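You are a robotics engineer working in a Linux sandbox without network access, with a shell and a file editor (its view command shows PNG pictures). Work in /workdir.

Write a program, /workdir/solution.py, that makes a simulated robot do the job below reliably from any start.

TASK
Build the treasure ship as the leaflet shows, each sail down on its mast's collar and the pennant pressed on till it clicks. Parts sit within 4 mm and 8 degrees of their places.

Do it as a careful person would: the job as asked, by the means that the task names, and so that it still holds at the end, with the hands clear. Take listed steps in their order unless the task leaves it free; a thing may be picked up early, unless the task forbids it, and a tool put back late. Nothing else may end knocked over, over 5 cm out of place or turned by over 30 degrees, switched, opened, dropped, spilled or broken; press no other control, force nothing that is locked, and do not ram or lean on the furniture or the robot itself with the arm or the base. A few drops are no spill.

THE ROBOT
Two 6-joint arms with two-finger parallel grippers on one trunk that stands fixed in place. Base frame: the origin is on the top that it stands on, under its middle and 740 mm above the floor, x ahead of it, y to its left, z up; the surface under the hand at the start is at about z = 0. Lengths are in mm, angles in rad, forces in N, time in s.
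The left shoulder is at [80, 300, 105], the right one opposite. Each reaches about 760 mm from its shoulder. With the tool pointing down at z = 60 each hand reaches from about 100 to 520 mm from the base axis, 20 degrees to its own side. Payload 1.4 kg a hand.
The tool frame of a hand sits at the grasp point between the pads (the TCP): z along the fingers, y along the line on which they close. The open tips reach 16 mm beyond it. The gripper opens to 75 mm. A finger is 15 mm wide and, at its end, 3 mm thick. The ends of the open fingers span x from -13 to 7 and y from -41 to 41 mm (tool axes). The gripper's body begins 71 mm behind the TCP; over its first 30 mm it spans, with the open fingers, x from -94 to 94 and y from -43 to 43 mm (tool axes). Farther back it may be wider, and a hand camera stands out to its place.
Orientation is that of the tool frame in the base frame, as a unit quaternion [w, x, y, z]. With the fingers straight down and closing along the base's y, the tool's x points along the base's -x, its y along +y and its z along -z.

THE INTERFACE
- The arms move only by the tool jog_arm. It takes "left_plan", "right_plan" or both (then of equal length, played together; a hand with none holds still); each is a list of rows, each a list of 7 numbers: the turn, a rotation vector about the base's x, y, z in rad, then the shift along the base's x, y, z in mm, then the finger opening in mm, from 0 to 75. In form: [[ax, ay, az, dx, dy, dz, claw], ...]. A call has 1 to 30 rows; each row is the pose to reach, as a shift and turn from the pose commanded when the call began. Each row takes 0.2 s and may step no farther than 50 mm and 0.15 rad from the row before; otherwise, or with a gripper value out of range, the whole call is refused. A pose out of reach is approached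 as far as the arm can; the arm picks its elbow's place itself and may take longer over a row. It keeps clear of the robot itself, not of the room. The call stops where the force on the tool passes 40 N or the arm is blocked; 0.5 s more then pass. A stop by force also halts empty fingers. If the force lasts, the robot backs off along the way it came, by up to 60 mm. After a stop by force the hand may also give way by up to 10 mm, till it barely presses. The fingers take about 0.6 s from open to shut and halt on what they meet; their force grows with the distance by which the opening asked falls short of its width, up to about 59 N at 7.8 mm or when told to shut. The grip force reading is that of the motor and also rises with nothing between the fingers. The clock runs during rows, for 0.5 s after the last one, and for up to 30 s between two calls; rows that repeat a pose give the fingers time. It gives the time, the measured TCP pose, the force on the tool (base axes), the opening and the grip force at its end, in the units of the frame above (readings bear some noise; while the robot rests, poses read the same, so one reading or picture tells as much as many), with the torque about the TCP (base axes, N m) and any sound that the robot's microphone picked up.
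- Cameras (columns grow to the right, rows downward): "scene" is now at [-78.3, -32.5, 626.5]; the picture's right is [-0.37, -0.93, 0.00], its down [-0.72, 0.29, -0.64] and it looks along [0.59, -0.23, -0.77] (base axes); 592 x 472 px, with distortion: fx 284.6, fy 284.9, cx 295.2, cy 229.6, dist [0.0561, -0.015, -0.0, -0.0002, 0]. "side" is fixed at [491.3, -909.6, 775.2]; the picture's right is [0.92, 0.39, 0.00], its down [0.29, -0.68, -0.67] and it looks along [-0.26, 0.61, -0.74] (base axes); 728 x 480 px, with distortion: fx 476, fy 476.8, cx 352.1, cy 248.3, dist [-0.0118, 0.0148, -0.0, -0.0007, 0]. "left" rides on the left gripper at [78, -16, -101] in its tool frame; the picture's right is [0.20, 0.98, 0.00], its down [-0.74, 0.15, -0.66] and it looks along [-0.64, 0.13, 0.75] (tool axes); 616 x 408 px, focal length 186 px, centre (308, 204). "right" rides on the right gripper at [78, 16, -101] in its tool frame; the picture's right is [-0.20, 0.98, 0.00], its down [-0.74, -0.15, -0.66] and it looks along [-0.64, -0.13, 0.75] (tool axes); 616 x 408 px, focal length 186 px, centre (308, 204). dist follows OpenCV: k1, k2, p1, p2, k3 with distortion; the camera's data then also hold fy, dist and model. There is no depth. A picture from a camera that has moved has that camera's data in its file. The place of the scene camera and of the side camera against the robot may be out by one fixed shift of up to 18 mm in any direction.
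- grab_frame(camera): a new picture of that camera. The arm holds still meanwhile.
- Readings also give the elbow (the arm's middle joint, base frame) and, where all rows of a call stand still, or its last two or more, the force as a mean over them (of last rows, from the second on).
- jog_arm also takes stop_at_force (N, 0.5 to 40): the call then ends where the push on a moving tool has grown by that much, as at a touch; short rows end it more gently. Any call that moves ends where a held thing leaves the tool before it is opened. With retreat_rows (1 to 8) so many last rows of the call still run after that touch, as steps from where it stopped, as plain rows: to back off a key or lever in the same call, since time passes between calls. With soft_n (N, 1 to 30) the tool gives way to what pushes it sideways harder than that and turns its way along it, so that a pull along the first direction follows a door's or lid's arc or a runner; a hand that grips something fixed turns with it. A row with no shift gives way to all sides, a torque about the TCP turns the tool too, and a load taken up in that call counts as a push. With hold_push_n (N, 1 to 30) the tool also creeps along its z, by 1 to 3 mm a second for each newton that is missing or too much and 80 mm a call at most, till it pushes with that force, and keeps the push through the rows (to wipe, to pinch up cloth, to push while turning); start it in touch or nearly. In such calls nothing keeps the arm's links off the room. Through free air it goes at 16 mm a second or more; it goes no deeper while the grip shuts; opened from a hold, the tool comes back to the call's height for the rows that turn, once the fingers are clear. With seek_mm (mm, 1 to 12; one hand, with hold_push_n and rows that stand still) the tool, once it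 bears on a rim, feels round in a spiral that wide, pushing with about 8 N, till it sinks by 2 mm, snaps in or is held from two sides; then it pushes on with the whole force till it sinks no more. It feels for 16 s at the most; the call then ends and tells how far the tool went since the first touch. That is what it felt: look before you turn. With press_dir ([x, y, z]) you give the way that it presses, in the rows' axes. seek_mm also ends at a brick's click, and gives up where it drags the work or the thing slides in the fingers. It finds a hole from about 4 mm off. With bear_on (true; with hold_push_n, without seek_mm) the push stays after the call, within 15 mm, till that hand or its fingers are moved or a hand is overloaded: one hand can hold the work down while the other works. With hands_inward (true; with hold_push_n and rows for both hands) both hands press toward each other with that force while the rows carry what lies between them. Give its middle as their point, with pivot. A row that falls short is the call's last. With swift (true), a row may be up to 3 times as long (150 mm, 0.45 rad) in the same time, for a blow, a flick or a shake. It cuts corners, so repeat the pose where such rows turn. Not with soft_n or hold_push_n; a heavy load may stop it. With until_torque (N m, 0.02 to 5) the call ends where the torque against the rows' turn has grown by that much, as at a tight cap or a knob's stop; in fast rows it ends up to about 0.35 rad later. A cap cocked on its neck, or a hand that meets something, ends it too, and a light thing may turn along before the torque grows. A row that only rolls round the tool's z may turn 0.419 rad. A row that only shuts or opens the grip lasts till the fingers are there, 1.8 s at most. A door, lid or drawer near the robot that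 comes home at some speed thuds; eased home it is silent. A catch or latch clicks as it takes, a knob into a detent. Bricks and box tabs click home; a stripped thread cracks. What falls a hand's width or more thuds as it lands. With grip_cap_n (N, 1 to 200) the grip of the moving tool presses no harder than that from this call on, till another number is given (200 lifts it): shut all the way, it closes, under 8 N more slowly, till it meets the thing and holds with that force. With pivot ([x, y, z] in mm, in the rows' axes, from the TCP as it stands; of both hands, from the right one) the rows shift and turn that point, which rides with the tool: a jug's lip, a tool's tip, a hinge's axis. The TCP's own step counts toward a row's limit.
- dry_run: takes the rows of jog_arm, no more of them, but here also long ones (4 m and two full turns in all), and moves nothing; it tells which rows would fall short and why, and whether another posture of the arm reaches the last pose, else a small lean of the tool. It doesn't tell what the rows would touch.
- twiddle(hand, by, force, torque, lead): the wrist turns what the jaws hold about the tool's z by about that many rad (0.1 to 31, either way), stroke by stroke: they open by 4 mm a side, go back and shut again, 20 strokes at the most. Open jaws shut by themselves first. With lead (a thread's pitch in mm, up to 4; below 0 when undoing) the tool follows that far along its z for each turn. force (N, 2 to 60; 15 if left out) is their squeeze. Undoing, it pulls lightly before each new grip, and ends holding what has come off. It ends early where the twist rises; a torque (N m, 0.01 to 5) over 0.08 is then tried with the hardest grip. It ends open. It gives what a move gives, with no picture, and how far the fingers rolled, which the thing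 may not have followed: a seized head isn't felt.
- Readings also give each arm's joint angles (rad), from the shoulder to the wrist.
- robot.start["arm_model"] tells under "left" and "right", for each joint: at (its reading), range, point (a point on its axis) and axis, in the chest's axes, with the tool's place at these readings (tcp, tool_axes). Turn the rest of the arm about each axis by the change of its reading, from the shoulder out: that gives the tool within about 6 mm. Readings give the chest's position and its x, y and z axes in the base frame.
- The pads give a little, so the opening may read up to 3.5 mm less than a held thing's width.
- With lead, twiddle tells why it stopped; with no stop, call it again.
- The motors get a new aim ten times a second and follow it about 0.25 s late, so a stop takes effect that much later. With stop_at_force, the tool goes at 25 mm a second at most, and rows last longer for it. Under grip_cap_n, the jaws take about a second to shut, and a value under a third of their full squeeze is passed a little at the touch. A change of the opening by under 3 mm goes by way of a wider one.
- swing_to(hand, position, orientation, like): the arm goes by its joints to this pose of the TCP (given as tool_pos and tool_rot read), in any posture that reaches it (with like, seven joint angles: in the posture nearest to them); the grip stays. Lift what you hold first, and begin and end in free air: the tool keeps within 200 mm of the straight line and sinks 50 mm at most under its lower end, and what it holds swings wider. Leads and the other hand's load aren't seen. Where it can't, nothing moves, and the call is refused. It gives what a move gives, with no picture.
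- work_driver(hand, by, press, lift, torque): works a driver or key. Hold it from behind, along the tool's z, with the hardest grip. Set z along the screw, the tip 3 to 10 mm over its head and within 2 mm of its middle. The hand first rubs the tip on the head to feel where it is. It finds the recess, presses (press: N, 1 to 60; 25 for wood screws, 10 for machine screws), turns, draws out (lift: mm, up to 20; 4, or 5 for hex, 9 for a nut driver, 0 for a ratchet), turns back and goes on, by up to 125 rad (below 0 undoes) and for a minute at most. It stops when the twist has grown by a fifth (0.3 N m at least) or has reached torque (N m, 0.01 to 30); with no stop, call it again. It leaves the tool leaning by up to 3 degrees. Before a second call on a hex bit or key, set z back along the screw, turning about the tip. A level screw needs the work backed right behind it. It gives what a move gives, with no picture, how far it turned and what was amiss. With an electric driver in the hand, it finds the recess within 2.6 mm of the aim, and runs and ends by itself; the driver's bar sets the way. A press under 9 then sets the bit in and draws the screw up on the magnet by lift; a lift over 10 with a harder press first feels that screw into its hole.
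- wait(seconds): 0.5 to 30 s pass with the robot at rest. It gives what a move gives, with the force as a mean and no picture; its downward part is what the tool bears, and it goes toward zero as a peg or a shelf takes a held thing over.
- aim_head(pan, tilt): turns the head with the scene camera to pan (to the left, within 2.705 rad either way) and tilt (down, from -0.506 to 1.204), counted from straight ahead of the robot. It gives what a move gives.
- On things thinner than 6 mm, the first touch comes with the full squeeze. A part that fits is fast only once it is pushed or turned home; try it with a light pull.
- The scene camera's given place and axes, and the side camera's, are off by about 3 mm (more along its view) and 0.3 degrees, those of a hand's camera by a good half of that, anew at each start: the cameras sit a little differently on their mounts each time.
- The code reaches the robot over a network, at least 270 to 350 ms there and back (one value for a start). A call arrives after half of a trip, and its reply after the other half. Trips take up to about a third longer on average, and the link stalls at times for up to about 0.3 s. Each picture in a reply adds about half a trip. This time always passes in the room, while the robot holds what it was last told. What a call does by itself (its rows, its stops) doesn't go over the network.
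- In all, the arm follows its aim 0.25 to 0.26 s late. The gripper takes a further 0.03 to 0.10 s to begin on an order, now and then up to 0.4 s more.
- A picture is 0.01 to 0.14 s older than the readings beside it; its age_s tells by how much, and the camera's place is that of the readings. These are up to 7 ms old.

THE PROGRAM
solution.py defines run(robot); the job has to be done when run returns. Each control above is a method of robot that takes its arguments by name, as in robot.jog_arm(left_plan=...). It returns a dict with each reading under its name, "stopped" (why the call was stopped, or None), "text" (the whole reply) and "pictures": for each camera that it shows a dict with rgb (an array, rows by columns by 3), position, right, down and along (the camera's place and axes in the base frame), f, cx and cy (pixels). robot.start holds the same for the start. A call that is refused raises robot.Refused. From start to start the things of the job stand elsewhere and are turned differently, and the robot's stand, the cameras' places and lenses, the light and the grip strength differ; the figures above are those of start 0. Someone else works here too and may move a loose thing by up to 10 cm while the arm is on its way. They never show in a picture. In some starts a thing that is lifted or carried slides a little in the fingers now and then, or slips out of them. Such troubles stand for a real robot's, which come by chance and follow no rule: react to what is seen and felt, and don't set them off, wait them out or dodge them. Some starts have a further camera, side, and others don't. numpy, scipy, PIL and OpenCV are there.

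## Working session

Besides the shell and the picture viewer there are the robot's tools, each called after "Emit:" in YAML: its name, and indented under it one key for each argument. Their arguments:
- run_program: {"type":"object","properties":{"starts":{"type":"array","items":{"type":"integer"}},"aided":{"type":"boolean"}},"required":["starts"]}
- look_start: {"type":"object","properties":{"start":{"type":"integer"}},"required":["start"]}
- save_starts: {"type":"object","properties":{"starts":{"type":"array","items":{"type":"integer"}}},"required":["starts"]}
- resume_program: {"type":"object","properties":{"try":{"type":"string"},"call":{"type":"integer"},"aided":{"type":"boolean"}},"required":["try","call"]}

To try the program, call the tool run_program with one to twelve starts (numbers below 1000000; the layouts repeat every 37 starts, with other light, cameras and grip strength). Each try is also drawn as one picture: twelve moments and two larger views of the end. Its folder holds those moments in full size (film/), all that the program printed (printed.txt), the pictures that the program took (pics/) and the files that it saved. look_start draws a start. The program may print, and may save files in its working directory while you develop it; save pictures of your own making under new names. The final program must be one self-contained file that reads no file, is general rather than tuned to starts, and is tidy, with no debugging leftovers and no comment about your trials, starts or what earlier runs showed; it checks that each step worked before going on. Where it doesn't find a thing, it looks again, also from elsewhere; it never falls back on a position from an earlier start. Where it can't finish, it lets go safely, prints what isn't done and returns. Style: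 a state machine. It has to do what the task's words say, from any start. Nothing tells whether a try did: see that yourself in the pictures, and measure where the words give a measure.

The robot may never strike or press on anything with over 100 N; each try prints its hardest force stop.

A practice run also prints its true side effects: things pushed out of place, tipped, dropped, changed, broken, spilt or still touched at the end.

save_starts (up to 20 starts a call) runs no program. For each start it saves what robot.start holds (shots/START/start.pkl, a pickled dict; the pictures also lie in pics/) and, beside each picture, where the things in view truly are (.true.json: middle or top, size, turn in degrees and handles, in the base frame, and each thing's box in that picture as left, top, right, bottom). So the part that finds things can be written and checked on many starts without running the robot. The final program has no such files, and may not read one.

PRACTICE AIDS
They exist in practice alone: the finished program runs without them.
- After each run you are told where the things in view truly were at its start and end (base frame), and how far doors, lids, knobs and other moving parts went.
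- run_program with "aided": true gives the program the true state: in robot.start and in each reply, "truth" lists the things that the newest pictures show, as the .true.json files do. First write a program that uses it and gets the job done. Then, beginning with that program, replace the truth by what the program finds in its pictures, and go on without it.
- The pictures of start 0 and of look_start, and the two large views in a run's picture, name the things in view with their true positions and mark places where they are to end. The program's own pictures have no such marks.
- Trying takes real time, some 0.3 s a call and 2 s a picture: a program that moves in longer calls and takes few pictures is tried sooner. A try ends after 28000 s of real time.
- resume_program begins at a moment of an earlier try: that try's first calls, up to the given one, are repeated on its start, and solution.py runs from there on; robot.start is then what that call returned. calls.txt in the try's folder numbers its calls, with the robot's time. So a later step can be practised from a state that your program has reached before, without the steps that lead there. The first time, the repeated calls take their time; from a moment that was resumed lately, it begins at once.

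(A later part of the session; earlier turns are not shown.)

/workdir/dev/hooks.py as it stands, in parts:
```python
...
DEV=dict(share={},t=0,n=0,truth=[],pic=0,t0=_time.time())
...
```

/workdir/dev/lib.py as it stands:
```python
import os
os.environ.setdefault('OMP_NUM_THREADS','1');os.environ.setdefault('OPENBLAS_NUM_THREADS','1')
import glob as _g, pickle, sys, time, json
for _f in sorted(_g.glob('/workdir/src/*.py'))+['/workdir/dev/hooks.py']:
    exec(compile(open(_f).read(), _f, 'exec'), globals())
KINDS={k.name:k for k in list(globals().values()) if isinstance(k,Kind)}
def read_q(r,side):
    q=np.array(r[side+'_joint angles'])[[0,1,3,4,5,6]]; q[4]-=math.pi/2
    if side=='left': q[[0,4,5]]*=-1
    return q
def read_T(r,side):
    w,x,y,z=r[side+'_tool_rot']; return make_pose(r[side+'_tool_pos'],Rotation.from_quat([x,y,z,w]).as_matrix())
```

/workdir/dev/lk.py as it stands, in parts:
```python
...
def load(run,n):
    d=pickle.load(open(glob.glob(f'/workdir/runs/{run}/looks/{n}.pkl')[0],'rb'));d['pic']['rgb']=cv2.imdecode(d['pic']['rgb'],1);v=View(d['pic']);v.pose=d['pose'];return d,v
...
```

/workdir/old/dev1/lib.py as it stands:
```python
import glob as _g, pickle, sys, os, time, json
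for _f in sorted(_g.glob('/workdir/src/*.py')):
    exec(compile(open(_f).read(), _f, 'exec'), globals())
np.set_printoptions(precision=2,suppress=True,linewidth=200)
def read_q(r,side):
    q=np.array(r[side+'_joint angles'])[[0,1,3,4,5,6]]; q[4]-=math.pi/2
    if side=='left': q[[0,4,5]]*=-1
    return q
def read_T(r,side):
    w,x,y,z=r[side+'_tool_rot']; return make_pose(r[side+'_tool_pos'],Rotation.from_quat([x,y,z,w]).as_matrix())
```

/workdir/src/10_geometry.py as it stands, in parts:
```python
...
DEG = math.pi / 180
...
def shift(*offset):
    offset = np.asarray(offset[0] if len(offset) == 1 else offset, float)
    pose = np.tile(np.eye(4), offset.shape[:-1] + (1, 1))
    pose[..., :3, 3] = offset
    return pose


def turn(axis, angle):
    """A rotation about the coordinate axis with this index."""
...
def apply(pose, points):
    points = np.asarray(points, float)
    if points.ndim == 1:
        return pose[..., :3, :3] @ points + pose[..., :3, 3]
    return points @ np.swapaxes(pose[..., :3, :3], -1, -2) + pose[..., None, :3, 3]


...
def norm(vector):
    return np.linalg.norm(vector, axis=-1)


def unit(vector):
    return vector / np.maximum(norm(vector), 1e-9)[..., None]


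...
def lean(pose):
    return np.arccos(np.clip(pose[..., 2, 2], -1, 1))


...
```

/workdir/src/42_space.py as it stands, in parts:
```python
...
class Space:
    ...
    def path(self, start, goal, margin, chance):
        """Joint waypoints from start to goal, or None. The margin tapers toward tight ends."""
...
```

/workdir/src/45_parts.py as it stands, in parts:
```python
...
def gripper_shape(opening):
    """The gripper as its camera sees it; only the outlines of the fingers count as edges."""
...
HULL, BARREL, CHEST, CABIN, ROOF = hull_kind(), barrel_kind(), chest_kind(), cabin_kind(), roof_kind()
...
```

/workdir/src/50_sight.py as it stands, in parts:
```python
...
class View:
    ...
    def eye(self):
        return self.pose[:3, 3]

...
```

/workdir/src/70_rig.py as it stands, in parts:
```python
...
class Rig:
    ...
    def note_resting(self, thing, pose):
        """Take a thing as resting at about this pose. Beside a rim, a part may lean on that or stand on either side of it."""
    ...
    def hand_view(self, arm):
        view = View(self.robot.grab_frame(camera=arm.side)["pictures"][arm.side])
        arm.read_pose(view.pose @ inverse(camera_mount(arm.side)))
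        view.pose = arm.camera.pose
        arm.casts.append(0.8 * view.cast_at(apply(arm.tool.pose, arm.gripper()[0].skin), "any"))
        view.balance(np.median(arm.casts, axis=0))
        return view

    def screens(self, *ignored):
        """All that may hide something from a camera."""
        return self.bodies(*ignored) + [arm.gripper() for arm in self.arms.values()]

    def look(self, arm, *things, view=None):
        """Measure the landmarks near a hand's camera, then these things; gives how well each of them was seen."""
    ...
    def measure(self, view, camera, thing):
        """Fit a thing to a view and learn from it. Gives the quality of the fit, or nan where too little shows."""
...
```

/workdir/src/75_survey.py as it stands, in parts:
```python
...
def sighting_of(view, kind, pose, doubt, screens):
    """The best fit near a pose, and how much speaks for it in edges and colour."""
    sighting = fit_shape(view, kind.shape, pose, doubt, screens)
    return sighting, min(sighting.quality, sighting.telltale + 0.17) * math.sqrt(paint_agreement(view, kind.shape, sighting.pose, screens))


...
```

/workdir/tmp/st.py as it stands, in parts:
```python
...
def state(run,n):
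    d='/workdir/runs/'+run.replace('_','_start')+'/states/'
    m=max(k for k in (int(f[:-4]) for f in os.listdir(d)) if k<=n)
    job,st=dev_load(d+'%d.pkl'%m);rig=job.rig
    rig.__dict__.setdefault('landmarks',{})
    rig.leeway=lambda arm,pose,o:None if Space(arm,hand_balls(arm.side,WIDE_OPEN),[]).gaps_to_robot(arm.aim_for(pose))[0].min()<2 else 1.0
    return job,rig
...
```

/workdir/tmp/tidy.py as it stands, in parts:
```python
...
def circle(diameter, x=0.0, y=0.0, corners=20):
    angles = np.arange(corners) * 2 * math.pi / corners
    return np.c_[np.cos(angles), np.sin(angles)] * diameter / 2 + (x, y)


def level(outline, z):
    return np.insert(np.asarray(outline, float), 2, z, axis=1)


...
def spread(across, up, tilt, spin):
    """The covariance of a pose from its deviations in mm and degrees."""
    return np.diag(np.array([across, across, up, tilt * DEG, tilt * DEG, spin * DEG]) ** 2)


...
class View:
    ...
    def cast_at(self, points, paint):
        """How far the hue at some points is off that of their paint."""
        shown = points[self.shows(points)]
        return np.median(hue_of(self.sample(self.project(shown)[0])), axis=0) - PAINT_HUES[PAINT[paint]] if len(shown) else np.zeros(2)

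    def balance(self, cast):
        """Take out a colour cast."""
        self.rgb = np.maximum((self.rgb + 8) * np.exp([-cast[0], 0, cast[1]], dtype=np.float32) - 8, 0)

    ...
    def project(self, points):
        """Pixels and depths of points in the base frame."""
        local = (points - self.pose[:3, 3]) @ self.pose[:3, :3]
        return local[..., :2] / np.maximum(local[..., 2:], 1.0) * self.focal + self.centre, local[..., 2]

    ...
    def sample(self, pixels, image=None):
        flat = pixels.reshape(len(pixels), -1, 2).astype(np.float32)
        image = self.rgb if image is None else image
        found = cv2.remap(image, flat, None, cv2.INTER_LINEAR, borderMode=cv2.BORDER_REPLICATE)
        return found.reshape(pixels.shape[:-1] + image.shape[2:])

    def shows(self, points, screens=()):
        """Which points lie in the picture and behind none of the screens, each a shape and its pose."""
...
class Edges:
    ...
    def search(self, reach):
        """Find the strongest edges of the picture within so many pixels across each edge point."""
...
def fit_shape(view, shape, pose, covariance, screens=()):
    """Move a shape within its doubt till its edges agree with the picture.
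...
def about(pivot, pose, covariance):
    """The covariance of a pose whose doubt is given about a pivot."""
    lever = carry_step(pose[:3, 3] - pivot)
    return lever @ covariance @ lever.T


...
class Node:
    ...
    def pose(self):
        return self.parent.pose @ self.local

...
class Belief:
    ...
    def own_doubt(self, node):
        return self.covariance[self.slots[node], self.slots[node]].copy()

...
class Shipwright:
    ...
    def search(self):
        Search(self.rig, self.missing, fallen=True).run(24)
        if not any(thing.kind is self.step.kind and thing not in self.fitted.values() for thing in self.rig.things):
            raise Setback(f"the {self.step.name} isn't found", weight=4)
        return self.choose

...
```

```bash
cd /workdir; cat src/75_survey.py; ls dev tmp | tr '\n' ' '
```

```text
# --------------------------------------------------------------------------
# Finding things: the big ones with the scene camera, the parts with the hands' cameras.
# --------------------------------------------------------------------------

ROUGHLY = spread(10, 10, 0.4, 4)
Suspect = namedtuple("Suspect", "odds kind pose views")


@functools.lru_cache(maxsize=None)
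def viewpoints(side):
    """Postures all over the table in which the hand's camera looks down, and the camera's poses."""
    joints = np.random.default_rng(0).uniform((-1.8, -0.8, 1.15, 0.0, -0.7, -1.9), (1.8, 1.1, 2.6, 1.35, 0.7, 1.9), (14000, 6))
    tools = forward(side, joints)
    cameras, (x, _, z) = tools @ camera_mount(side), tools[:, :3, 3].T
    good = (cameras[:, 2, 2] < -0.3) & (tools[:, 2, 2] < -0.4) & (z > 120) & (cameras[:, 2, 3] > 130) & (z < 380) & (x > 40) & (x < 620)
    return joints[good], cameras[good]


def point_camera(rig, points, weights, near, arms=(), ignored=(), used=(), faces=np.eye(3)):
    """Bring a camera to where it best sees some points and the broad side of faces, from so near, and not from where it has been."""
    best = 0.0, None, None
    centre = np.average(points, axis=0, weights=weights)
    for arm in arms or rig.arms.values():
        joints, cameras = viewpoints(arm.side)
        x, y, z = np.moveaxis(apply(inverse(cameras), points).astype(np.float32), -1, 0)
        framed = (np.abs(x) < 1.4 * z) & (y > -0.95 * z) & (y < np.minimum(np.maximum(np.abs(x) - 0.55 * z, -0.1 * z), 0.3 * z))
        worth = framed * np.clip(3 - 2 * np.sqrt(x * x + y * y + z * z) / near, 0, 1) * weights
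        sights, other = unit(cameras[:, :3, 3] - centre), rig.other(arm)
        ease = norm(sights @ faces) / (1 + norm((joints - arm.joints) * JOINT_WEIGHTS) / 2500)
        for eye in used:
            ease *= np.clip(norm(np.cross(sights, unit(eye - centre))) / (0.9 if other.held else 0.5), 0.1, 1)
        order = np.argsort(-worth.sum(1) * ease)[:3000]
        space, screens = rig.space(arm), rig.bodies(*ignored) + ([other.gripper()] if other.held else [])
        free = (i for batch in np.array_split(order, 60) for i in batch[space.gap(joints[batch]) > 22])
        for i in itertools.islice(free, 12):
            value = worth[i] @ unscreened(points, cameras[i, :3, 3], screens) * ease[i]
            best = max(best, (value, arm, joints[i]), key=lambda choice: choice[0])
    _, arm, joints = best
    if arm is None:
        raise Setback("no camera gets a view")
    if not rig.other(arm).held:
        rig.park(rig.other(arm), joints)
    rig.travel(arm, joints)
    return arm


def point_camera_at(rig, shape, pose, near=235, **options):
    points = apply(pose, shape.skin[::10])
    return point_camera(rig, points, np.ones(len(points)), near, faces=pose[:3, :3] / np.sqrt(shape.high - shape.low), **options)


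def sighting_of(view, kind, pose, doubt, screens):
    """The best fit near a pose, and how much speaks for it in edges and colour."""
    sighting = fit_shape(view, kind.shape, pose, doubt, screens)
    return sighting, min(sighting.quality, sighting.telltale + 0.17) * math.sqrt(paint_agreement(view, kind.shape, sighting.pose, screens))


def scene_view(rig, pan=0.0):
    rig.robot.aim_head(pan=pan, tilt=0.9)
    view = View(rig.robot.grab_frame(camera="scene")["pictures"]["scene"])
    view.blot_balls(np.vstack([arm.balls() for arm in rig.arms.values()]))
    view.balance(view.cast_at(np.linspace(HEAD_BALLS[1, :3], HEAD_BALLS[8, :3], 60), "steel"))
    return view


def find_table(rig):
    """Raise the arms where they are, and fence the table off from the room around it."""
    for arm in rig.arms.values():
        rig.calibrate_camera(arm)
        rig.follow(arm, [arm.joints, RAISED + arm.joints * (1, 0, 0, 0, 0, 1)])
        rig.calibrate_camera(arm)
    rig.table = (_, right), (far, left) = table_bounds(scene_view(rig))
    note("table", rig.table.ravel())  # dev
    rig.barriers += [block(2000, 2000, 2000, shift(x, y, 0)) for x, y in ((far + 1000, 0), (0, left + 1020), (0, right - 1020))]


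def wood_shown(view, kind, pose):
    """How much the colours speak for a tray's wooden fittings being where this pose puts them."""
    fittings = apply(pose, kind.shape.points[kind.shape.points[:, 2] > 15])
    wooden = likeness(view.sample(view.project(fittings)[0]), np.array(PAINT["wood"]))
    return 0.0006 * ((wooden - 0.3) * view.shows(fittings)).sum()


def tray_sightings(view, kinds, poses):
    """The score, the fit and the kind for trays at about these poses, turned any way; the wooden fittings tell which way is right."""
    for bare, quarter in itertools.product(poses, BARE_TRAY.symmetries):
        pose = fit_shape(view, BARE_TRAY.shape, bare @ quarter, ROUGHLY).pose
        for kind in kinds:
            sighting, score = sighting_of(view, kind, pose, spread(1, 1, 0.1, 0.2), [])
            yield score + wood_shown(view, kind, pose), sighting, kind


def note_fixture(rig, thing, pose):
    rig.note_resting(thing, shift(*pose[:2, 3], 0) @ turn(2, heading(pose)))
    rig.belief.loosen(thing, spread(8, 0, 0, 0))


def fixture_sightings(rig, view, kind):
    """The score, the fit and the kind of what may be such a fixture, away from the known ones. A tray may turn out to be the other."""
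    maps, places = EdgeMaps(view.halved(), rig.bodies()), table_places(rig.table, 9)
    for thing in rig.things:
        places = places[norm((places - thing.middle)[:, :2]) > (240 if thing.kind in TRAYS else 130)]
    if kind in TRAYS:
        kinds = [tray for tray in TRAYS if all(thing.kind is not tray for thing in rig.things)]
        return tray_sightings(view, kinds, maps.spot(BARE_TRAY, [np.eye(4)], places, 5, 3))
    return [(*sighting_of(view, kind, pose, ROUGHLY, [])[::-1], kind) for pose in maps.spot(kind, [np.eye(4)], places, 4, 4)]


def find_fixtures(rig):
    """Find the hull, the leaflet and the trays; the head and the arms turn till they are all seen."""
    camera, missing = Node(np.eye(4)), [HULL, LEAFLET, *TRAYS]
    for widest, pan in itertools.product((1.3, 0.1, 0.6), (0, -0.45, 0.45)):
        if not missing:
            return
        for arm in rig.arms.values():
            rig.park(arm, widest=widest)
        view = scene_view(rig, pan)
        camera.local = view.pose
        rig.belief.reset(camera, spread(9, 9, 0.3, 0.3))
        seen = {}  # dev
        for sought in list(missing):
            score, sighting, kind = max(fixture_sightings(rig, view, sought), key=lambda found: found[0], default=(0, None, None))
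            if score > 0.5:
                missing.remove(kind)
                note_fixture(rig, Thing(kind), sighting.pose)
                rig.measure(view, camera, rig.things[-1])
                seen[rig.things[-1]] = score  # dev
        dev_look(rig, None, view, seen)  # dev


def find_fixture_again(rig, thing):
    """Look for the hull or a tray that has been moved; what lay on it is taken to have gone along."""
    old, riders = thing.pose, [other for other in rig.things if other.kind.pinches
                               and (np.abs(apply(inverse(thing.pose), other.middle)) < thing.shape.high)[:2].all()]
    top = max(apply(other.pose, other.shape.corners)[:, 2].max() for other in riders + [thing])
    rig.landmarks[thing], rig.unexplored = SEEN, [block(*2 * thing.shape.high[:2] + 160, top, old)]
    for arm in sorted(rig.arms.values(), key=lambda arm: norm(arm.tool.pose[:3, 3] - thing.middle)):
        with contextlib.suppress(Setback):
            rig.park(arm)
    rig.unexplored, view = [], scene_view(rig)
    places = table_places(rig.table, 9)
    poses = EdgeMaps(view.halved(), []).spot(thing.kind, [np.eye(4)], places[norm(places - old[:3, 3]) < 250], 6, 4)
    alike = [pose for pose in poses if abs(heading(inverse(old) @ pose)) < 0.7]
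    poses = [old] + [shift(pose[:3, 3]) @ turn(2, heading(old)) for pose in poses] + alike
    sighting, score = max((sighting_of(view, thing.kind, pose, ROUGHLY, []) for pose in poses), key=lambda found: found[1])
    if score < 0.35:
        raise Setback(f"the {thing.kind.name} isn't found")
    note_fixture(rig, thing, sighting.pose)
    riders = [other for other in riders if other.parent is World]
    for other in riders:
        other.local, other.parent = inverse(old) @ other.local, thing
    calibrate_arm(rig, min(rig.arms.values(), key=lambda arm: (bool(arm.held), norm(arm_base(arm.side) - thing.middle))), thing)
    for other in riders:
        rig.note_resting(other, other.pose)


def calibrate_arm(rig, arm, landmark):
    """Look at a landmark till it is clear how far the arm is off its readings."""
    used = []
    for _ in range(4):
        with contextlib.suppress(Setback):
            point_camera_at(rig, landmark.shape, landmark.pose, 290, arms=[arm], ignored=[landmark], used=used)
            if rig.look(arm, landmark)[0] > 0.6:
                return
        used.append(arm.camera.pose[:3, 3])


def table_view(rig, arm):
    """A hand camera's view without the robot."""
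    view = rig.hand_view(arm)
    view.blot_balls(np.vstack([FIXED_BALLS - (0, 0, 0, 6), rig.other(arm).balls()]))
    view.blot(view.clear, arm.gripper()[0].solids, arm.tool.pose)
    return view


def confirm_tray(rig, tray):
    """See from near by whether a tray stands as it seemed to from afar."""
    arm = point_camera_at(rig, tray.shape, tray.pose, 380, ignored=[tray])
    view, places = table_view(rig, arm), table_places(rig.table, 6)
    poses = EdgeMaps(view.halved(), []).spot(BARE_TRAY, [np.eye(4)], places[norm(places - tray.middle) < 150], 3, 3)
    score, sighting, _ = max(tray_sightings(view, [tray.kind], poses + [tray.pose]), key=lambda found: found[0])
    note("confirm", tray.kind.name, score, sighting_of(view, tray.kind, tray.pose, ROUGHLY, [])[1], dd(sighting.pose, tray.pose))  # dev
    fittings_agree = wood_shown(view, tray.kind, sighting.pose) > max(wood_shown(view, tray.kind, tray.pose), 0)
    if score > next(tray_sightings(view, [tray.kind], [tray.pose]))[0] + (0.06 if fittings_agree else 0.2):
        note_fixture(rig, tray, sighting.pose)
    rig.look(arm, tray, view=view)


def floor_heights(rig, places):
    """The height of the table, tray or deck at each place."""
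    heights = np.zeros(len(places))
    for thing in rig.things:
        level = {HULL: DECK, RIGGING_TRAY: TRAY_FLOOR, CARGO_TRAY: TRAY_FLOOR}.get(thing.kind)
        if level:
            near = np.flatnonzero(norm(places[:, :2] - thing.middle[:2]) < thing.shape.radius)
            over = thing.shape.inside(apply(inverse(thing.pose), places[near] * (1, 1, 0) + (0, 0, level - 2))).any(1)
            heights[near[over]] = level
    return heights


def hiding_places(rig, missing, margin=0):
    """Blocks round wherever parts may stand that haven't been found: low all over the table, and high where masts may be."""
    blocks = [block(800, 1800, 85, shift(400, 0, 0))]
    if any(thing.kind in MASTS for thing in missing):
        racks = [thing.pose @ shift(0, 50 - margin / 2, 0) for thing in rig.things if thing.kind is RIGGING_TRAY]
        blocks += [block(190 + margin, 110 + 2 * margin, 215, rack) for rack in racks] or [block(500, 1800, 215, shift(490, 0, 0))]
    return blocks


class Search:
    """A look over the table for missing parts. A part counts as found once views from several sides speak for it."""

    RANGE, EVEN, WORTH_A_LOOK, SURE = 390.0, 0.42, 0.07, 0.33  # EVEN is the score of a fit that speaks neither way.

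    def __init__(self, rig, missing, fallen, around=None):
        self.rig, self.missing, self.fallen, self.suspects = rig, missing, fallen, []
        grids = table_places(rig.table, 3), table_places(rig.table, 36)
        self.places, self.cells = (grid + np.outer(floor_heights(rig, grid), Z) for grid in grids)
        self.cells = self.cells + 15 * Z
        self.unseen = unscreened(self.cells, np.array([150.0, 0, 900]), rig.bodies()) * 1.0
        self.unseen *= ball_gaps(np.insert(self.cells, 3, 0, axis=1), FIXED_BALLS) > 0
        if not fallen:
            self.places = self.places[self.places[:, 2] < DECK]
        rig.unexplored = hiding_places(rig, missing) if around is None else []
        if around is not None:
            self.places = self.places[norm(self.places[:, :2] - around[:2]) < 230]
            self.unseen *= np.exp(-0.5 * (norm(self.cells[:, :2] - around[:2]) / 90) ** 2)
        self.unseen /= self.unseen.sum()

    def run(self, most_views):
        for _ in range(most_views):
            self.suspects = sorted((s for s in self.suspects if self.is_wanted(s)), key=lambda s: -s.odds)
            left = self.unseen.sum()
            if not self.missing or (left < 0.12 and not self.suspects):
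                break
            aimed = self.suspects.pop(0) if self.suspects and self.suspects[0].odds > 0.6 * left - 0.06 else None
            with contextlib.suppress(Setback):
                self.take_in(self.face(aimed) if aimed else point_camera(self.rig, self.cells, self.unseen, 290), aimed)
        self.rig.unexplored = []

    def face(self, suspect, **options):
        return point_camera_at(self.rig, suspect.kind.shape, suspect.pose, used=[view.eye for view in suspect.views], **options)

    def is_wanted(self, suspect):
        """Whether such a part is missing, and no known thing fills its place or stands in line with it."""
        core, eye = apply(suspect.pose, suspect.kind.shape.skin[::8]), suspect.views[0].eye
        taken = any((thing.shape.distance(apply(inverse(thing.pose), core + 3 * Z)) < 2).mean() > 0.35 for thing in self.rig.things)
        parts = [(thing.shape, thing.pose) for thing in self.rig.things if thing.kind.pinches]
        in_line = unscreened(core + 40 * unit(core - eye), eye, parts).mean() < 0.4
        return not taken and not in_line and any(thing.kind is suspect.kind for thing in self.missing)

    def judge(self, view, camera, kind, pose):
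        """How much a view speaks for a part at about this pose; 0 where too little of it would show."""
        screens, skin = self.rig.bodies(), kind.shape.skin[::4]
        if view.shows(apply(pose, skin), screens).mean() < 0.5:
            return 0.0
        doubt = resting_doubt(kind, pose, 1.0, 3.0) + self.rig.belief.doubt(World, camera, pose[:3, 3])
        sighting, score = sighting_of(view, kind, pose, doubt, screens)
        if sighting.count < 20 or view.shows(apply(sighting.pose, skin), screens).mean() < 0.5:
            return 0.0
        return score - self.EVEN - 0.03 * (lean(pose) > 0.3) - 0.06 * (lean(pose) > 2.5)

    def take_in(self, arm, aimed):
        rig, view = self.rig, table_view(self.rig, arm)
        rig.look(arm, *(thing for thing in rig.things if thing.kind is HULL), view=view)
        found = {self.accept(suspect, arm): suspect for suspect in self.confirm(view, arm, aimed) if self.is_wanted(suspect)}
        self.scan(view, arm)
        for thing, suspect in found.items():
            if rig.belief.own_doubt(thing)[2, 2] > 1:
                rig.look(self.face(suspect._replace(views=[view]), ignored=[thing]), thing)

    def confirm(self, view, arm, aimed):
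        """Weigh the suspects that a view shows from a new side; gives those that are sure now, the surest first."""
        waiting, sure = [], []
        for suspect in [aimed] * bool(aimed) + self.suspects:
            middle = apply(suspect.pose, suspect.kind.shape.middle)
            fresh = all(norm(unit(middle - view.eye) - unit(middle - earlier.eye)) > 0.3 for earlier in suspect.views)
            shown = suspect is aimed or (fresh and norm(middle - view.eye) < self.RANGE)
            odds = self.judge(view, arm.camera, suspect.kind, suspect.pose) * (1 if fresh else 0.5) if shown else 0.0
            dev_suspect("again", suspect, odds)  # dev
            weighed = suspect._replace(odds=suspect.odds + odds, views=suspect.views + [view])
            if odds > self.WORTH_A_LOOK / 2 and weighed.odds > self.SURE:
                sure.append(weighed)
            elif odds and weighed.odds > self.WORTH_A_LOOK * 0.7 * len(weighed.views) and odds > -self.WORTH_A_LOOK:
                waiting.append(weighed)
            elif not odds and suspect is not aimed:
                waiting.append(suspect)
        self.suspects = waiting
        return sorted(sure, key=lambda s: -s.odds)

    def accept(self, suspect, arm):
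        """Take a suspect as found, resting in the way that best fits all views of it."""
        kind, view, poses = suspect.kind, suspect.views[-1], [suspect.pose]
        if not self.rig.stand_at(kind, suspect.pose):
            maps, apart = self.edge_maps(view), norm((self.places - apply(suspect.pose, kind.shape.middle))[:, :2])
            poses += [pose for rest in kind.rests for pose in maps.spot(kind, [rest], self.places[apart < kind.shape.radius], 3, 3)]
        thing = next(thing for thing in self.missing if thing.kind is kind)
        self.missing.remove(thing)
        self.rig.note_resting(thing, max(poses, key=lambda pose: sum(self.judge(seen, arm.camera, kind, pose) for seen in suspect.views)))
        self.rig.measure(view, arm.camera, thing)
        note("found", thing.kind.name, suspect.odds, len(suspect.views), truth_of(thing))  # dev
        return thing

    def edge_maps(self, view):
        return EdgeMaps(view, [body for body in self.rig.bodies() if not (self.fallen and body[0] is HULL.shape)])

    def scan(self, view, arm):
        rig, maps, places = self.rig, self.edge_maps(view), self.places[norm(self.places - view.eye) < self.RANGE]
        for kind in dict.fromkeys(thing.kind for thing in self.missing):
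            poses = [pose for _, _, pose in rig.stands(kind) if kind not in SAILS and norm(pose[:3, 3] - view.eye) < self.RANGE]
            rests = kind.rests if self.fallen else kind.rests[bool(poses):1]
            poses += maps.spot(kind, rests, places, *((10, 5) if self.fallen else (5, 2)))
            suspects = [Suspect(self.judge(view, arm.camera, kind, pose), kind, pose, [view]) for pose in poses]
            self.suspects += [suspect for suspect in suspects if suspect.odds > self.WORTH_A_LOOK]
            for suspect in suspects: dev_suspect("spot", suspect, None)  # dev
        self.unseen *= 1 - 0.9 * view.shows(self.cells, rig.bodies()) * np.clip((self.RANGE + 20 - norm(self.cells - view.eye)) / 100, 0, 1)


def survey(rig):
    """Find all things at the start; gives the parts that weren't found."""
    find_table(rig)
    find_fixtures(rig)
    parts = [Thing(step.kind) for step in STEPS]
    hull = next((thing for thing in rig.things if thing.kind is HULL), None)
    if hull is None:
        return parts
    rig.unexplored = hiding_places(rig, parts, 90)
    for arm in rig.arms.values():
        calibrate_arm(rig, arm, hull)
    for tray in [thing for thing in rig.things if thing.kind in TRAYS]:
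        with contextlib.suppress(Setback):
            confirm_tray(rig, tray)
    Search(rig, parts, fallen=False).run(32)
    if parts:
        Search(rig, parts, fallen=True).run(26)
    rig.landmarks = {thing: SEEN for thing in rig.things if thing.kind in LANDMARKS}
    return parts
dev: __pycache__ data.py ed.py ex.py hooks.py lay.py lib.py lk.py models.py mont.py mv.py plot.py pm.py stub.py top.py  tmp: C2.pkl P.pkl P1.pkl __pycache__ a.png att.py b.png b1.txt b2.txt bal.py bench.pkl bench.py bench2.py big.py bund.pkl bund.py cal.pkl cal.py cal1.py cal2.py cal3.py cal4.py cams.py cast.pkl cast.py cast2.py col.py crop.py crop2.py d3.py d4.py d5.py dbg.py dbg2.py dry.py dry2.py e.py ekf.pkl ekf.py f.py f1.txt f2.txt feas.py feas2.py feas3.py feas_all.txt fing.py fitlog.py fix.py fl.py g.py g3.py g4.py g5.py g6.py guard.py guard2.py guard3.py h1.txt h2.txt holds.py holds2.py hull.pkl lay.py leaf.pkl leaf.py log.txt looks m12 m12.txt m17 m17.txt m2 m28 m36 m4 m9 mast.py mock.py moves.py ov.py ov2.py p.prof p1.py p2.py p3.py p4.py q.py rack.py reach.py scene.png sharp.py side.png st.py stat.py states sus.py suspects.txt t.py t0.txt t1.txt tcp.py tidy.py tr.py tr2.py tr3.py tray.py tray2.py z.py 
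```

```bash
cd /workdir/tmp; cat > rp.py <<'E'
from st import *
import json
from PIL import Image
class R:
    def grab_frame(s,camera): return {'pictures':{camera:s.p}}
def pic(run,n):
    f=glob.glob(f'/workdir/runs/{run}/pics/{n:03d}_*t.json')[0];j=json.load(open(f));j['rgb']=np.asarray(Image.open(f[:-5]+'.png').convert('RGB'));return j,('left' if 'left' in f else 'right')
def see(rig,run,n,*th):
    rig.robot=R();rig.robot.p,side=pic(run,n);DEV['picture']=rig.robot.p;arm=rig.arms[side]
    view=rig.hand_view(arm);rig.look(arm,view=view)
    for t in th:
        q=rig.measure(view,arm.camera,t);print(n,t.kind.name,'%.2f'%q,DEV['share'].get(t),t.pose[:3,3],'lean %.0f'%(lean(t.pose)/DEG),np.sqrt(np.diag(rig.belief.own_doubt(t)))*[1,1,1,57,57,57])
    return view,arm
if __name__=='__main__':
  job,rig=state('036_272',75)
  bs=sorted([t for t in rig.things if t.kind is BARREL],key=lambda t:-t.pose[0,3])
  for b in bs: rig.note_resting(b,b.pose)
  rig.arms['left'].width=38
  for n in (104,106,108,110): see(rig,'035_start272',n,bs[0])
  for n in (138,140,142,145): see(rig,'035_start272',n,bs[1])
E
python rp.py; cat > ln.py <<'E'
import re,glob,collections
C=collections.defaultdict(list)
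for f in sorted(glob.glob('/workdir/runs/02[1-8]*/log.txt')+glob.glob('/workdir/runs/03*/log.txt')):
    last=None
    for l in open(f):
        m=re.search(r'\| ([a-z ]+) (\d\.\d\d)(\**) e(\S+),(\S+),(\S+) y\S+ t(\d+)/(\d+) z(\S+)$',l.strip())
        if m and ' look ' in l: last=(f.split('/')[-2],l.split()[0],m[1],float(m[2]),float(m[6]),int(m[7]),int(m[8]))
        if ' grasp ' in l and last: C[last[2]].append(last)
for k,v in C.items():
    print(k,len(v),'true tilt>2:',[(x[0][:3]+x[0][9:],x[5],x[6]) for x in v if x[6]>2][:12],'\n   wrong>2:',[(x[0],x[1],x[5],x[6]) for x in v if abs(x[5]-x[6])>2][:12])
E
python ln.py
```

```text
104 barrel 0.68 6.0 [306.5 254.2   7.7] lean 16 [1.5 1.7 2.3 1.1 1.1 0. ]
106 barrel 0.59 0.003 [306.8 253.    5.1] lean 16 [1.4 1.4 1.3 0.9 0.8 0. ]
108 barrel 0.55 0.003 [306.9 252.4   5.1] lean 17 [1.4 1.4 1.  0.7 0.7 0. ]
110 barrel 0.43 0.003 [306.9 252.4   5.1] lean 17 [1.4 1.4 1.  0.7 0.7 0. ]
138 barrel 0.59 6.0 [ 62.3 174.4   0.5] lean 3 [1.5 1.5 2.2 1.1 1.  0. ]
140 barrel 0.38 0.003 [ 62.2 174.4   0.5] lean 3 [1.5 1.5 2.2 1.1 1.  0. ]
142 barrel 0.53 6.0 [ 61.8 173.8  -1.5] lean 3 [3.8 3.7 2.7 7.  7.1 0. ]
145 barrel 0.54 0.003 [ 62.4 173.    1.3] lean 1 [1.6 1.7 1.8 0.9 0.9 0. ]
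barrel 115 true tilt>2: [('02153', 90, 90), ('02153', 90, 90), ('02153', 90, 90), ('02153', 90, 90), ('02153', 90, 90), ('02153', 90, 90), ('02153', 90, 90)] 
   wrong>2: [('021_start53', '610/1565', 8, 0), ('021_start53', '650/1665', 5, 0), ('024_start87', '77/316', 22, 0), ('028_start151', '80/339', 24, 0), ('028_start180', '64/268', 21, 0), ('033_start198', '74/282', 17, 0)]
chest 59 true tilt>2: [] 
   wrong>2: [('028_start180', '183/531', 3, 0)]
cabin 54 true tilt>2: [('02173', 90, 90)] 
   wrong>2: [('021_start73', '163/492', 179, 0)]
roof 54 true tilt>2: [('02145', 9, 10), ('028179', 10, 10)] 
   wrong>2: [('027_start98', '189/521', 3, 0)]
rudder 54 true tilt>2: [('02139', 40, 41), ('02153', 48, 41), ('02155', 41, 41), ('02166', 41, 41), ('02791', 42, 41), ('02799', 41, 41)] 
   wrong>2: [('021_start53', '268/773', 48, 41)]
short mast 99 true tilt>2: [('02139', 86, 86), ('02139', 92, 93), ('02166', 93, 93), ('02474', 3, 3), ('02474', 5, 3)] 
   wrong>2: [('021_start39', '830/2004', 4, 0), ('027_start83', '295/902', 3, 0), ('028_start154', '304/750', 3, 0)]
tall mast 48 true tilt>2: [('02165', 1, 3), ('02474', 2, 3), ('02791', 3, 3), ('028151', 2, 3)] 
   wrong>2: []
small sail 109 true tilt>2: [('02783', 90, 90), ('02783', 90, 90)] 
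   wrong>2: []
large sail 67 true tilt>2: [('02139', 6, 6), ('027123', 7, 7)] 
   wrong>2: []
pennant 82 true tilt>2: [('02173', 13, 13)] 
   wrong>2: []
```

```bash
cd /workdir/tmp; cat > bq.py <<'E'
from st import *
import re,pickle
from lk import load
from models import KINDS
os.chdir('/workdir/tmp')
rows=[]
for f in sorted(glob.glob('/workdir/runs/02[478]*/log.txt')+glob.glob('/workdir/runs/03*/log.txt')):
    run=f.split('/')[-2];k=None
    for l in open(f):
        if 'STATE' in l: k=0 if 'fetch' in l and 'barrel' in l else None
        if ' grasp ' in l: k=None
        if k is not None and ' look ' in l and 'barrel' in l:
            n=int(l.split('/')[0]);m=re.search(r'barrel (\S+) e(\S+),(\S+),(\S+) y\S+ t(\d+)/(\d+) z(\S+)',l)
            if m and int(m[6])<2 and abs(float(m[2]))+abs(float(m[3]))<16 and os.path.exists(f'/workdir/runs/{run}/looks/{n}.pkl'):
                d,v=load(run,n);p=[p for kk,p,q in d['things'] if kk=='barrel'][-1]
                top=apply(p,29.5*Z);z=float(m[7]);top=v.eye+(top-v.eye)*(z+29.5-v.eye[2])/(top[2]-v.eye[2]);p=shift(top[0],top[1],z)
                g=(gripper_shape(round(d['width']/2)*2),d['tool']);v.balance(0.8*v.cast_at(apply(g[1],g[0].skin),'any'))
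                s=fit_shape(v,BARREL.shape,p,spread(1.5,1,0.5,0.01),[g]);rows.append((k,s.quality,run,n,m[1]))
            k+=1
for k in range(4):
    q=np.array([r[1] for r in rows if r[0]==k]);print(k,len(q),np.percentile(q,[0,3,10,50])*100,[(r[2],r[3],round(r[1],2),r[4]) for r in rows if r[0]==k and r[1]<0.46])
E
python bq.py; grep -n "DARK_LINE" ../src/*
```

```text
0 83 [37.7 52.  57.  68.9] [('024_start88', 78, np.float64(0.38), '0.70')]
1 83 [37.7 49.6 55.8 69.1] [('024_start88', 80, np.float64(0.38), '0.78'), ('028_start180', 91, np.float64(0.39), '0.62**')]
2 82 [38.1 52.9 61.  72.3] [('024_start88', 82, np.float64(0.38), '0.76')]
3 82 [29.5 50.3 58.5 73.1] [('024_start88', 84, np.float64(0.3), '0.68')]
../src/40_shapes.py:9:OUTLINE, CREASE, BORDER, DARK_INSIDE, DARK_LINE = range(5)
../src/45_parts.py:58:    hoops = [loop(level(rim, z), level(unit(rim), 0), DARK_LINE, "wood") for z in (5.6, 11.6, 17.6, 23.6)]
../src/45_parts.py:112:        marks += [Mark(upright(seam, back - 2.85), -Y, DARK_LINE, paint), Mark(upright(seam, back), Y, DARK_LINE, paint)]
../src/50_sight.py:162:        response = np.where((self.kinds == DARK_LINE)[:, None], valley, response)
```

```bash
cd /workdir; ./lg 024_88 60 90 "barrel" | cut -c1-170 | head -12; cd tmp; cat > bt.py <<'E'
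from rp import *
import re,pickle
from lk import load
from models import KINDS
os.chdir('/workdir/tmp')
def tipped(seat,t=45,r=4.5,h=18.5): return seat@turn(2,np.arange(0,360,45)*DEG)@shift(r,0,h)@turn(1,t*DEG)@shift(0,0,-15)
def test(v,p,scr):
    s,q=sighting_of(v,BARREL,p,spread(0.7,0.7,0.3,0.01),scr)
    r=max((sighting_of(v,BARREL,t,about(apply(t,15*Z),t,spread(1.5,1,7,7)),scr) for t in tipped(p)),key=lambda f:f[1])
    return round(q,2),round(r[1],2),round(lean(r[0].pose)/DEG),apply(r[0].pose,15*Z).round()
job,rig=state('036_272',128)
bs=list(job.fitted.values());rig.arms['left'].width=29
for n,b in ((130,bs[0]),(162,bs[0]),(162,bs[1])):
    v,arm=see(rig,'035_start272',n);print(n,test(v,b.pose,rig.screens(b)))
rows=[]
for f in sorted(glob.glob('/workdir/runs/02[478]*/log.txt')+glob.glob('/workdir/runs/03*/log.txt')):
    run=f.split('/')[-2];k=None
    for l in open(f):
        if 'STATE' in l: k=0 if 'check' in l and 'barrel' in l else None
        if k is not None and ' look ' in l and 'barrel' in l:
            n=int(l.split('/')[0])
            if os.path.exists(f'/workdir/runs/{run}/looks/{n}.pkl'):
                d,v=load(run,n);p=[p for kk,p,q in d['things'] if kk=='barrel'][-1]
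                g=(gripper_shape(round(d['width']/2)*2),d['tool']);v.balance(0.8*v.cast_at(apply(g[1],g[0].skin),'any'))
                scr=[(KINDS[a].shape,b) for a,b in d['all'] if not np.allclose(b,p)]+[g]
                rows.append((*test(v,p,scr),run,n))
rows.sort(key=lambda r:r[0]-r[1]);print(len(rows))
for r in rows[:10]: print(*r)
E
python bt.py
```

```text
76/307 ===== move barrel left cost 4.6 w 20 at [-4. 0. 31.3] [ 0.3 0. -1. ] pitch [15, 15] from [437. 342. 8.] LAST [348. -49. 30.] -54
76/307 STATE fetch port barrel
78/322 look l | cargo 0.89 | barrel 0.70 e-0.8,-2.1,0.0 y0 t1/0 z8
80/326 look l | cargo 0.89 | barrel 0.78 e-0.8,-2.1,0.0 y0 t1/0 z8
82/329 look l | cargo 0.91 | barrel 0.76 e-0.8,-2.1,0.0 y0 t1/0 z8
84/334 look l | cargo 0.91 | barrel 0.68 e-0.8,-2.1,0.0 y0 t1/0 z8
86/336 look l | cargo 0.91 | barrel 0.67 e-0.1,-2.0,-0.1 y0 t1/0 z8
88/340 look l | cargo 0.88 | barrel 0.68 e-0.7,-2.2,-0.4 y0 t1/0 z43
88/340 STATE fit port barrel
90/344 look l | hull 0.88 e-0.4,-2.7,-0.0 y-0 t0/0 z0 | barrel 0.77 e-0.7,-2.7,-0.5 y0 t0/1 z59
130 (np.float64(0.47), np.float64(0.59), 40, array([230., -34.,  50.]))
162 (np.float64(0.53), np.float64(0.59), 51, array([229., -35.,  49.]))
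162 (np.float64(0.76), np.float64(0.59), 37, array([188., -18.,  49.]))
82
0.57 0.67 29 [ 327. -261.   49.] 028_start150 93
0.55 0.62 32 [294.  15.  48.] 024_start79 82
0.79 0.85 19 [190. -18.  47.] 024_start87 183
0.61 0.66 36 [257.  10.  49.] 028_start153 114
0.74 0.77 29 [226. -35.  49.] 024_start87 99
0.55 0.57 36 [ 331. -256.   50.] 024_start76 92
0.57 0.55 22 [229. -37.  49.] 034_start198 100
0.5 0.48 43 [255.  14.  49.] 024_start79 110
0.64 0.61 35 [ 315. -225.   48.] 024_start74 126
0.81 0.78 19 [321. -23.  47.] 027_start118 258
```

```bash
cd /workdir/tmp; cat > bp.py <<'E'
from rp import *
import re,pickle
from lk import load
from models import KINDS
os.chdir('/workdir/tmp')
LID=level(np.vstack([circle(d,corners=2*d) for d in (4,8,12)]),29.5)
def test(v,p,scr):
    pts=apply(p,LID);sh=v.shows(pts,scr)
    if sh.mean()<0.6: return None
    px=v.project(pts[sh])[0];g=np.log(v.sample(px).mean(1)+8);x,y,_=LID[sh].T
    A=np.c_[x,y,x*x,x*y,y*y,x*0+1];r=g-A@np.linalg.lstsq(A,g,rcond=None)[0]
    return round(float(r.std()),3),round(float(norm(v.eye-pts[0]))),round(float(unit(v.eye-pts[0])[2]),2)
job,rig=state('036_272',128)
bs=list(job.fitted.values());rig.arms['left'].width=29
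for n in (130,151,162,234,361,519,565,572,581,596):
    v,arm=see(rig,'035_start272',n);print(n,[test(v,b.pose,rig.screens(b)) for b in bs])
rows=[]
for f in sorted(glob.glob('/workdir/runs/02[478]*/log.txt')+glob.glob('/workdir/runs/03*/log.txt')):
    run=f.split('/')[-2];k=None
    for l in open(f):
        if 'STATE' in l: k=l.split()[2] if ('check' in l and 'barrel' in l) or 'review' in l else None
        if k is not None and ' look ' in l and 'barrel' in l:
            n=int(l.split('/')[0])
            if os.path.exists(f'/workdir/runs/{run}/looks/{n}.pkl'):
              d,v=load(run,n);g=(gripper_shape(round(d['width']/2)*2),d['tool'])
              for p in [p for kk,p,q in d['things'] if kk=='barrel']:
                scr=[(KINDS[a].shape,b) for a,b in d['all'] if not np.allclose(b,p)]+[g]
                t=test(v,p,scr)
                if t: rows.append((*t,run,n,k))
rows.sort(reverse=True);print(len(rows),np.median([r[0] for r in rows]))
for r in rows[:8]+[r for r in rows if r[-1]=='check'][:5]: print(*r)
E
python bp.py
```

```text
130 [(0.203, 174, 0.88), (0.49, 171, 0.89)]
151 [(0.22, 159, 0.97), (0.058, 157, 0.98)]
162 [(0.198, 184, 0.97), (0.187, 179, 1.0)]
234 [(0.241, 207, 0.7), (0.279, 191, 0.76)]
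361 [(0.136, 225, 0.67), (0.138, 221, 0.69)]
519 [(0.171, 283, 0.59), (0.124, 250, 0.67)]
565 [(0.155, 290, 0.71), (0.164, 282, 0.73)]
572 [None, None]
581 [None, (0.097, 220, 0.58)]
596 [(0.269, 237, 0.69), (0.245, 210, 0.78)]
199 0.013
0.058 269 0.68 024_start74 660 review
0.051 174 0.88 024_start77 112 check
0.049 302 0.71 024_start81 767 review
0.047 169 0.88 028_start181 163 check
0.043 168 0.89 028_start151 131 check
0.04 173 0.89 027_start111 85 check
0.037 292 0.75 024_start74 662 review
0.035 172 0.89 028_start150 93 check
0.051 174 0.88 024_start77 112 check
0.047 169 0.88 028_start181 163 check
0.043 168 0.89 028_start151 131 check
0.04 173 0.89 027_start111 85 check
0.035 172 0.89 028_start150 93 check
```

```bash
cd /workdir; sed -n 166,200p src/45_parts.py; cat > tmp/ln2.py <<'E'
import re,glob,collections
C=collections.defaultdict(list)
for f in sorted(glob.glob('/workdir/runs/02[4-8]*/log.txt')+glob.glob('/workdir/runs/03*/log.txt')):
    last=None
    for l in open(f):
        m=re.search(r'\| ([a-z ]+) (\d\.\d\d)(\**) e(\S+),(\S+),(\S+) y\S+ t(\d+)/(\d+) z(\S+)$',l.strip())
        if m and ' look ' in l: last=(f.split('/')[-2],l.split()[0],m[1],float(m[2]),float(m[6]),int(m[7]),int(m[8]))
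        if ' lower ' in l and last: C[last[2]].append(last);last=None
for k,v in C.items():
    print(k,len(v),'wrong>3:',[(x[0],x[1],x[5],x[6]) for x in v if abs(x[5]-x[6])>3][:12])
E
python tmp/ln2.py
```

```text
MASTS, SAILS, TRAYS = (SHORT_MAST, TALL_MAST), (SMALL_SAIL, LARGE_SAIL), (RIGGING_TRAY, CARGO_TRAY)
LANDMARKS = (HULL, *TRAYS)

# A step of the leaflet: the part, the step whose part bears it (None: the hull), its seat on that, the height
# over the seat from which it goes straight down, and the heights at which it enters a hole or goes over a mast.
Step = namedtuple("Step", "name kind bearer seat clear entries")
STEPS = (Step("port barrel", BARREL, None, (BARREL_X, 20, DECK - 10), 10, (10,)),
         Step("starboard barrel", BARREL, None, (BARREL_X, -20, DECK - 10), 10, (10,)),
         Step("chest", CHEST, None, (CHEST_X, 0, DECK - 10), 10, (10,)),
         Step("cabin", CABIN, None, (CABIN_X, 0, DECK), 8, (7.5,)),
         Step("roof", ROOF, "cabin", (0, 0, 20.5), 8, (7,)),
         Step("rudder", RUDDER, None, (SLOT_X, 0, DECK - 34), 34, (18,)),
         Step("aft mast", SHORT_MAST, None, (MIZZEN_X, 0, DECK - 24), 24, (24,)),
         Step("tall mast", TALL_MAST, None, (MAIN_X, 0, DECK - 24), 24, (24,)),
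         Step("fore mast", SHORT_MAST, None, (FORE_X, 0, DECK - 24), 24, (24,)),
         Step("aft sail", SMALL_SAIL, "aft mast", (0, 0, 66), 80, (80, 34)),
         Step("fore sail", SMALL_SAIL, "fore mast", (0, 0, 66), 80, (80, 34)),
         Step("large sail", LARGE_SAIL, "tall mast", (0, 0, 84), 116, (116, 54)),
         Step("pennant", PENNANT, "tall mast", (0, 0, 189.5), 10.5, (10.5,)))
STANDS = [Step(kind.name, kind, tray.name, (x, y, TRAY_FLOOR), depth, (depth,))
          for kinds, tray, places, depth in ((SAILS, RIGGING_TRAY, PEGS, 15), (MASTS, RIGGING_TRAY, RACK_HOLES, 18),
                                             ([RUDDER], CARGO_TRAY, [(-44.7, 70)], 15.5)) for kind in kinds for x, y in places]
barrel 84 wrong>3: [('033_start198', '84/300', 0, 15)]
chest 46 wrong>3: []
cabin 40 wrong>3: []
roof 41 wrong>3: [('024_start81', '368/689', 1, 5), ('028_start151', '210/611', 1, 5)]
rudder 49 wrong>3: []
short mast 81 wrong>3: []
tall mast 37 wrong>3: []
small sail 158 wrong>3: [('027_start123', '400/1048', 0, 4)]
large sail 88 wrong>3: [('028_start152', '462/1174', 0, 6), ('028_start153', '469/1136', 0, 4)]
pennant 64 wrong>3: []
```

```bash
cd /workdir; for f in runs/0{19,2?,3?}_*/log.txt; do grep -B3 "got away" $f | grep -vE "TEXT|^--" | cut -c1-70 | tr '\n' '|' | sed "s#^#$(echo $f | cut -d/ -f2) #"; grep -q "got away" $f && echo; done | cut -c1-420 | head -30
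```

```text
019_start39 155/771 look r | chest 0.59** e-96.6,-671.2,-6.3 y50 t178/0 z8|155/771 sag [ 12.7 -39.3 -33.3  38.5   5.4  13.5]|156/775 grasp [ 4.6  5.6 12.3] 0.0 40|158/780 SETBACK the chest has got away from the fingers|224/1137 look r | chest 0.72 e-59.6,-661.4,-6.1 y51 t174/0 z8|224/1137 sag [-12.5 -19.8 -10.2  57.6 -48.3   5. ]|225/1144 grasp [-11.2   3.5   6.2] 21.9 40|227/1148 SETBACK the chest has got away from 
019_start45 668/1773 look r | rigging tray 0.77  | pennant 0.86 e-3.3,-4.0,2.1 y-1|668/1773 sag [-0.5  2.1  2.7 -4.7 -1.1 -2.9]|669/1776 grasp [-0.4  0.9 -0. ] 0.0 16|671/1780 SETBACK the pennant has got away from the fingers|
027_start123 174/472 grasp [-0.4 -0.1  0.2] 47.5 48|175/472 look l | cargo tray 0.76  | roof 0.71 e2.1,0.5,0.5 y0 t1/0 z8|176/475 SETBACK the roof has got away from the fingers|349/859 look l | rigging tray 0.64  | small sail 0.87 e2.9,-1.6,0.3 y0|349/859 sag [ 1.2  2.  -4.4  8.9  1.9 -5.2]|350/864 grasp [0.7 0.8 0.1] 2.2 58.7|352/868 SETBACK the small sail has got away from the fingers|
027_start97 173/612 grasp [-0.3 -0.4 -0.1] 39.4 40|174/612 look r | chest 0.81 e0.5,-2.0,-0.0 y0 t0/0 z0|175/616 SETBACK the chest has got away from the fingers|
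```

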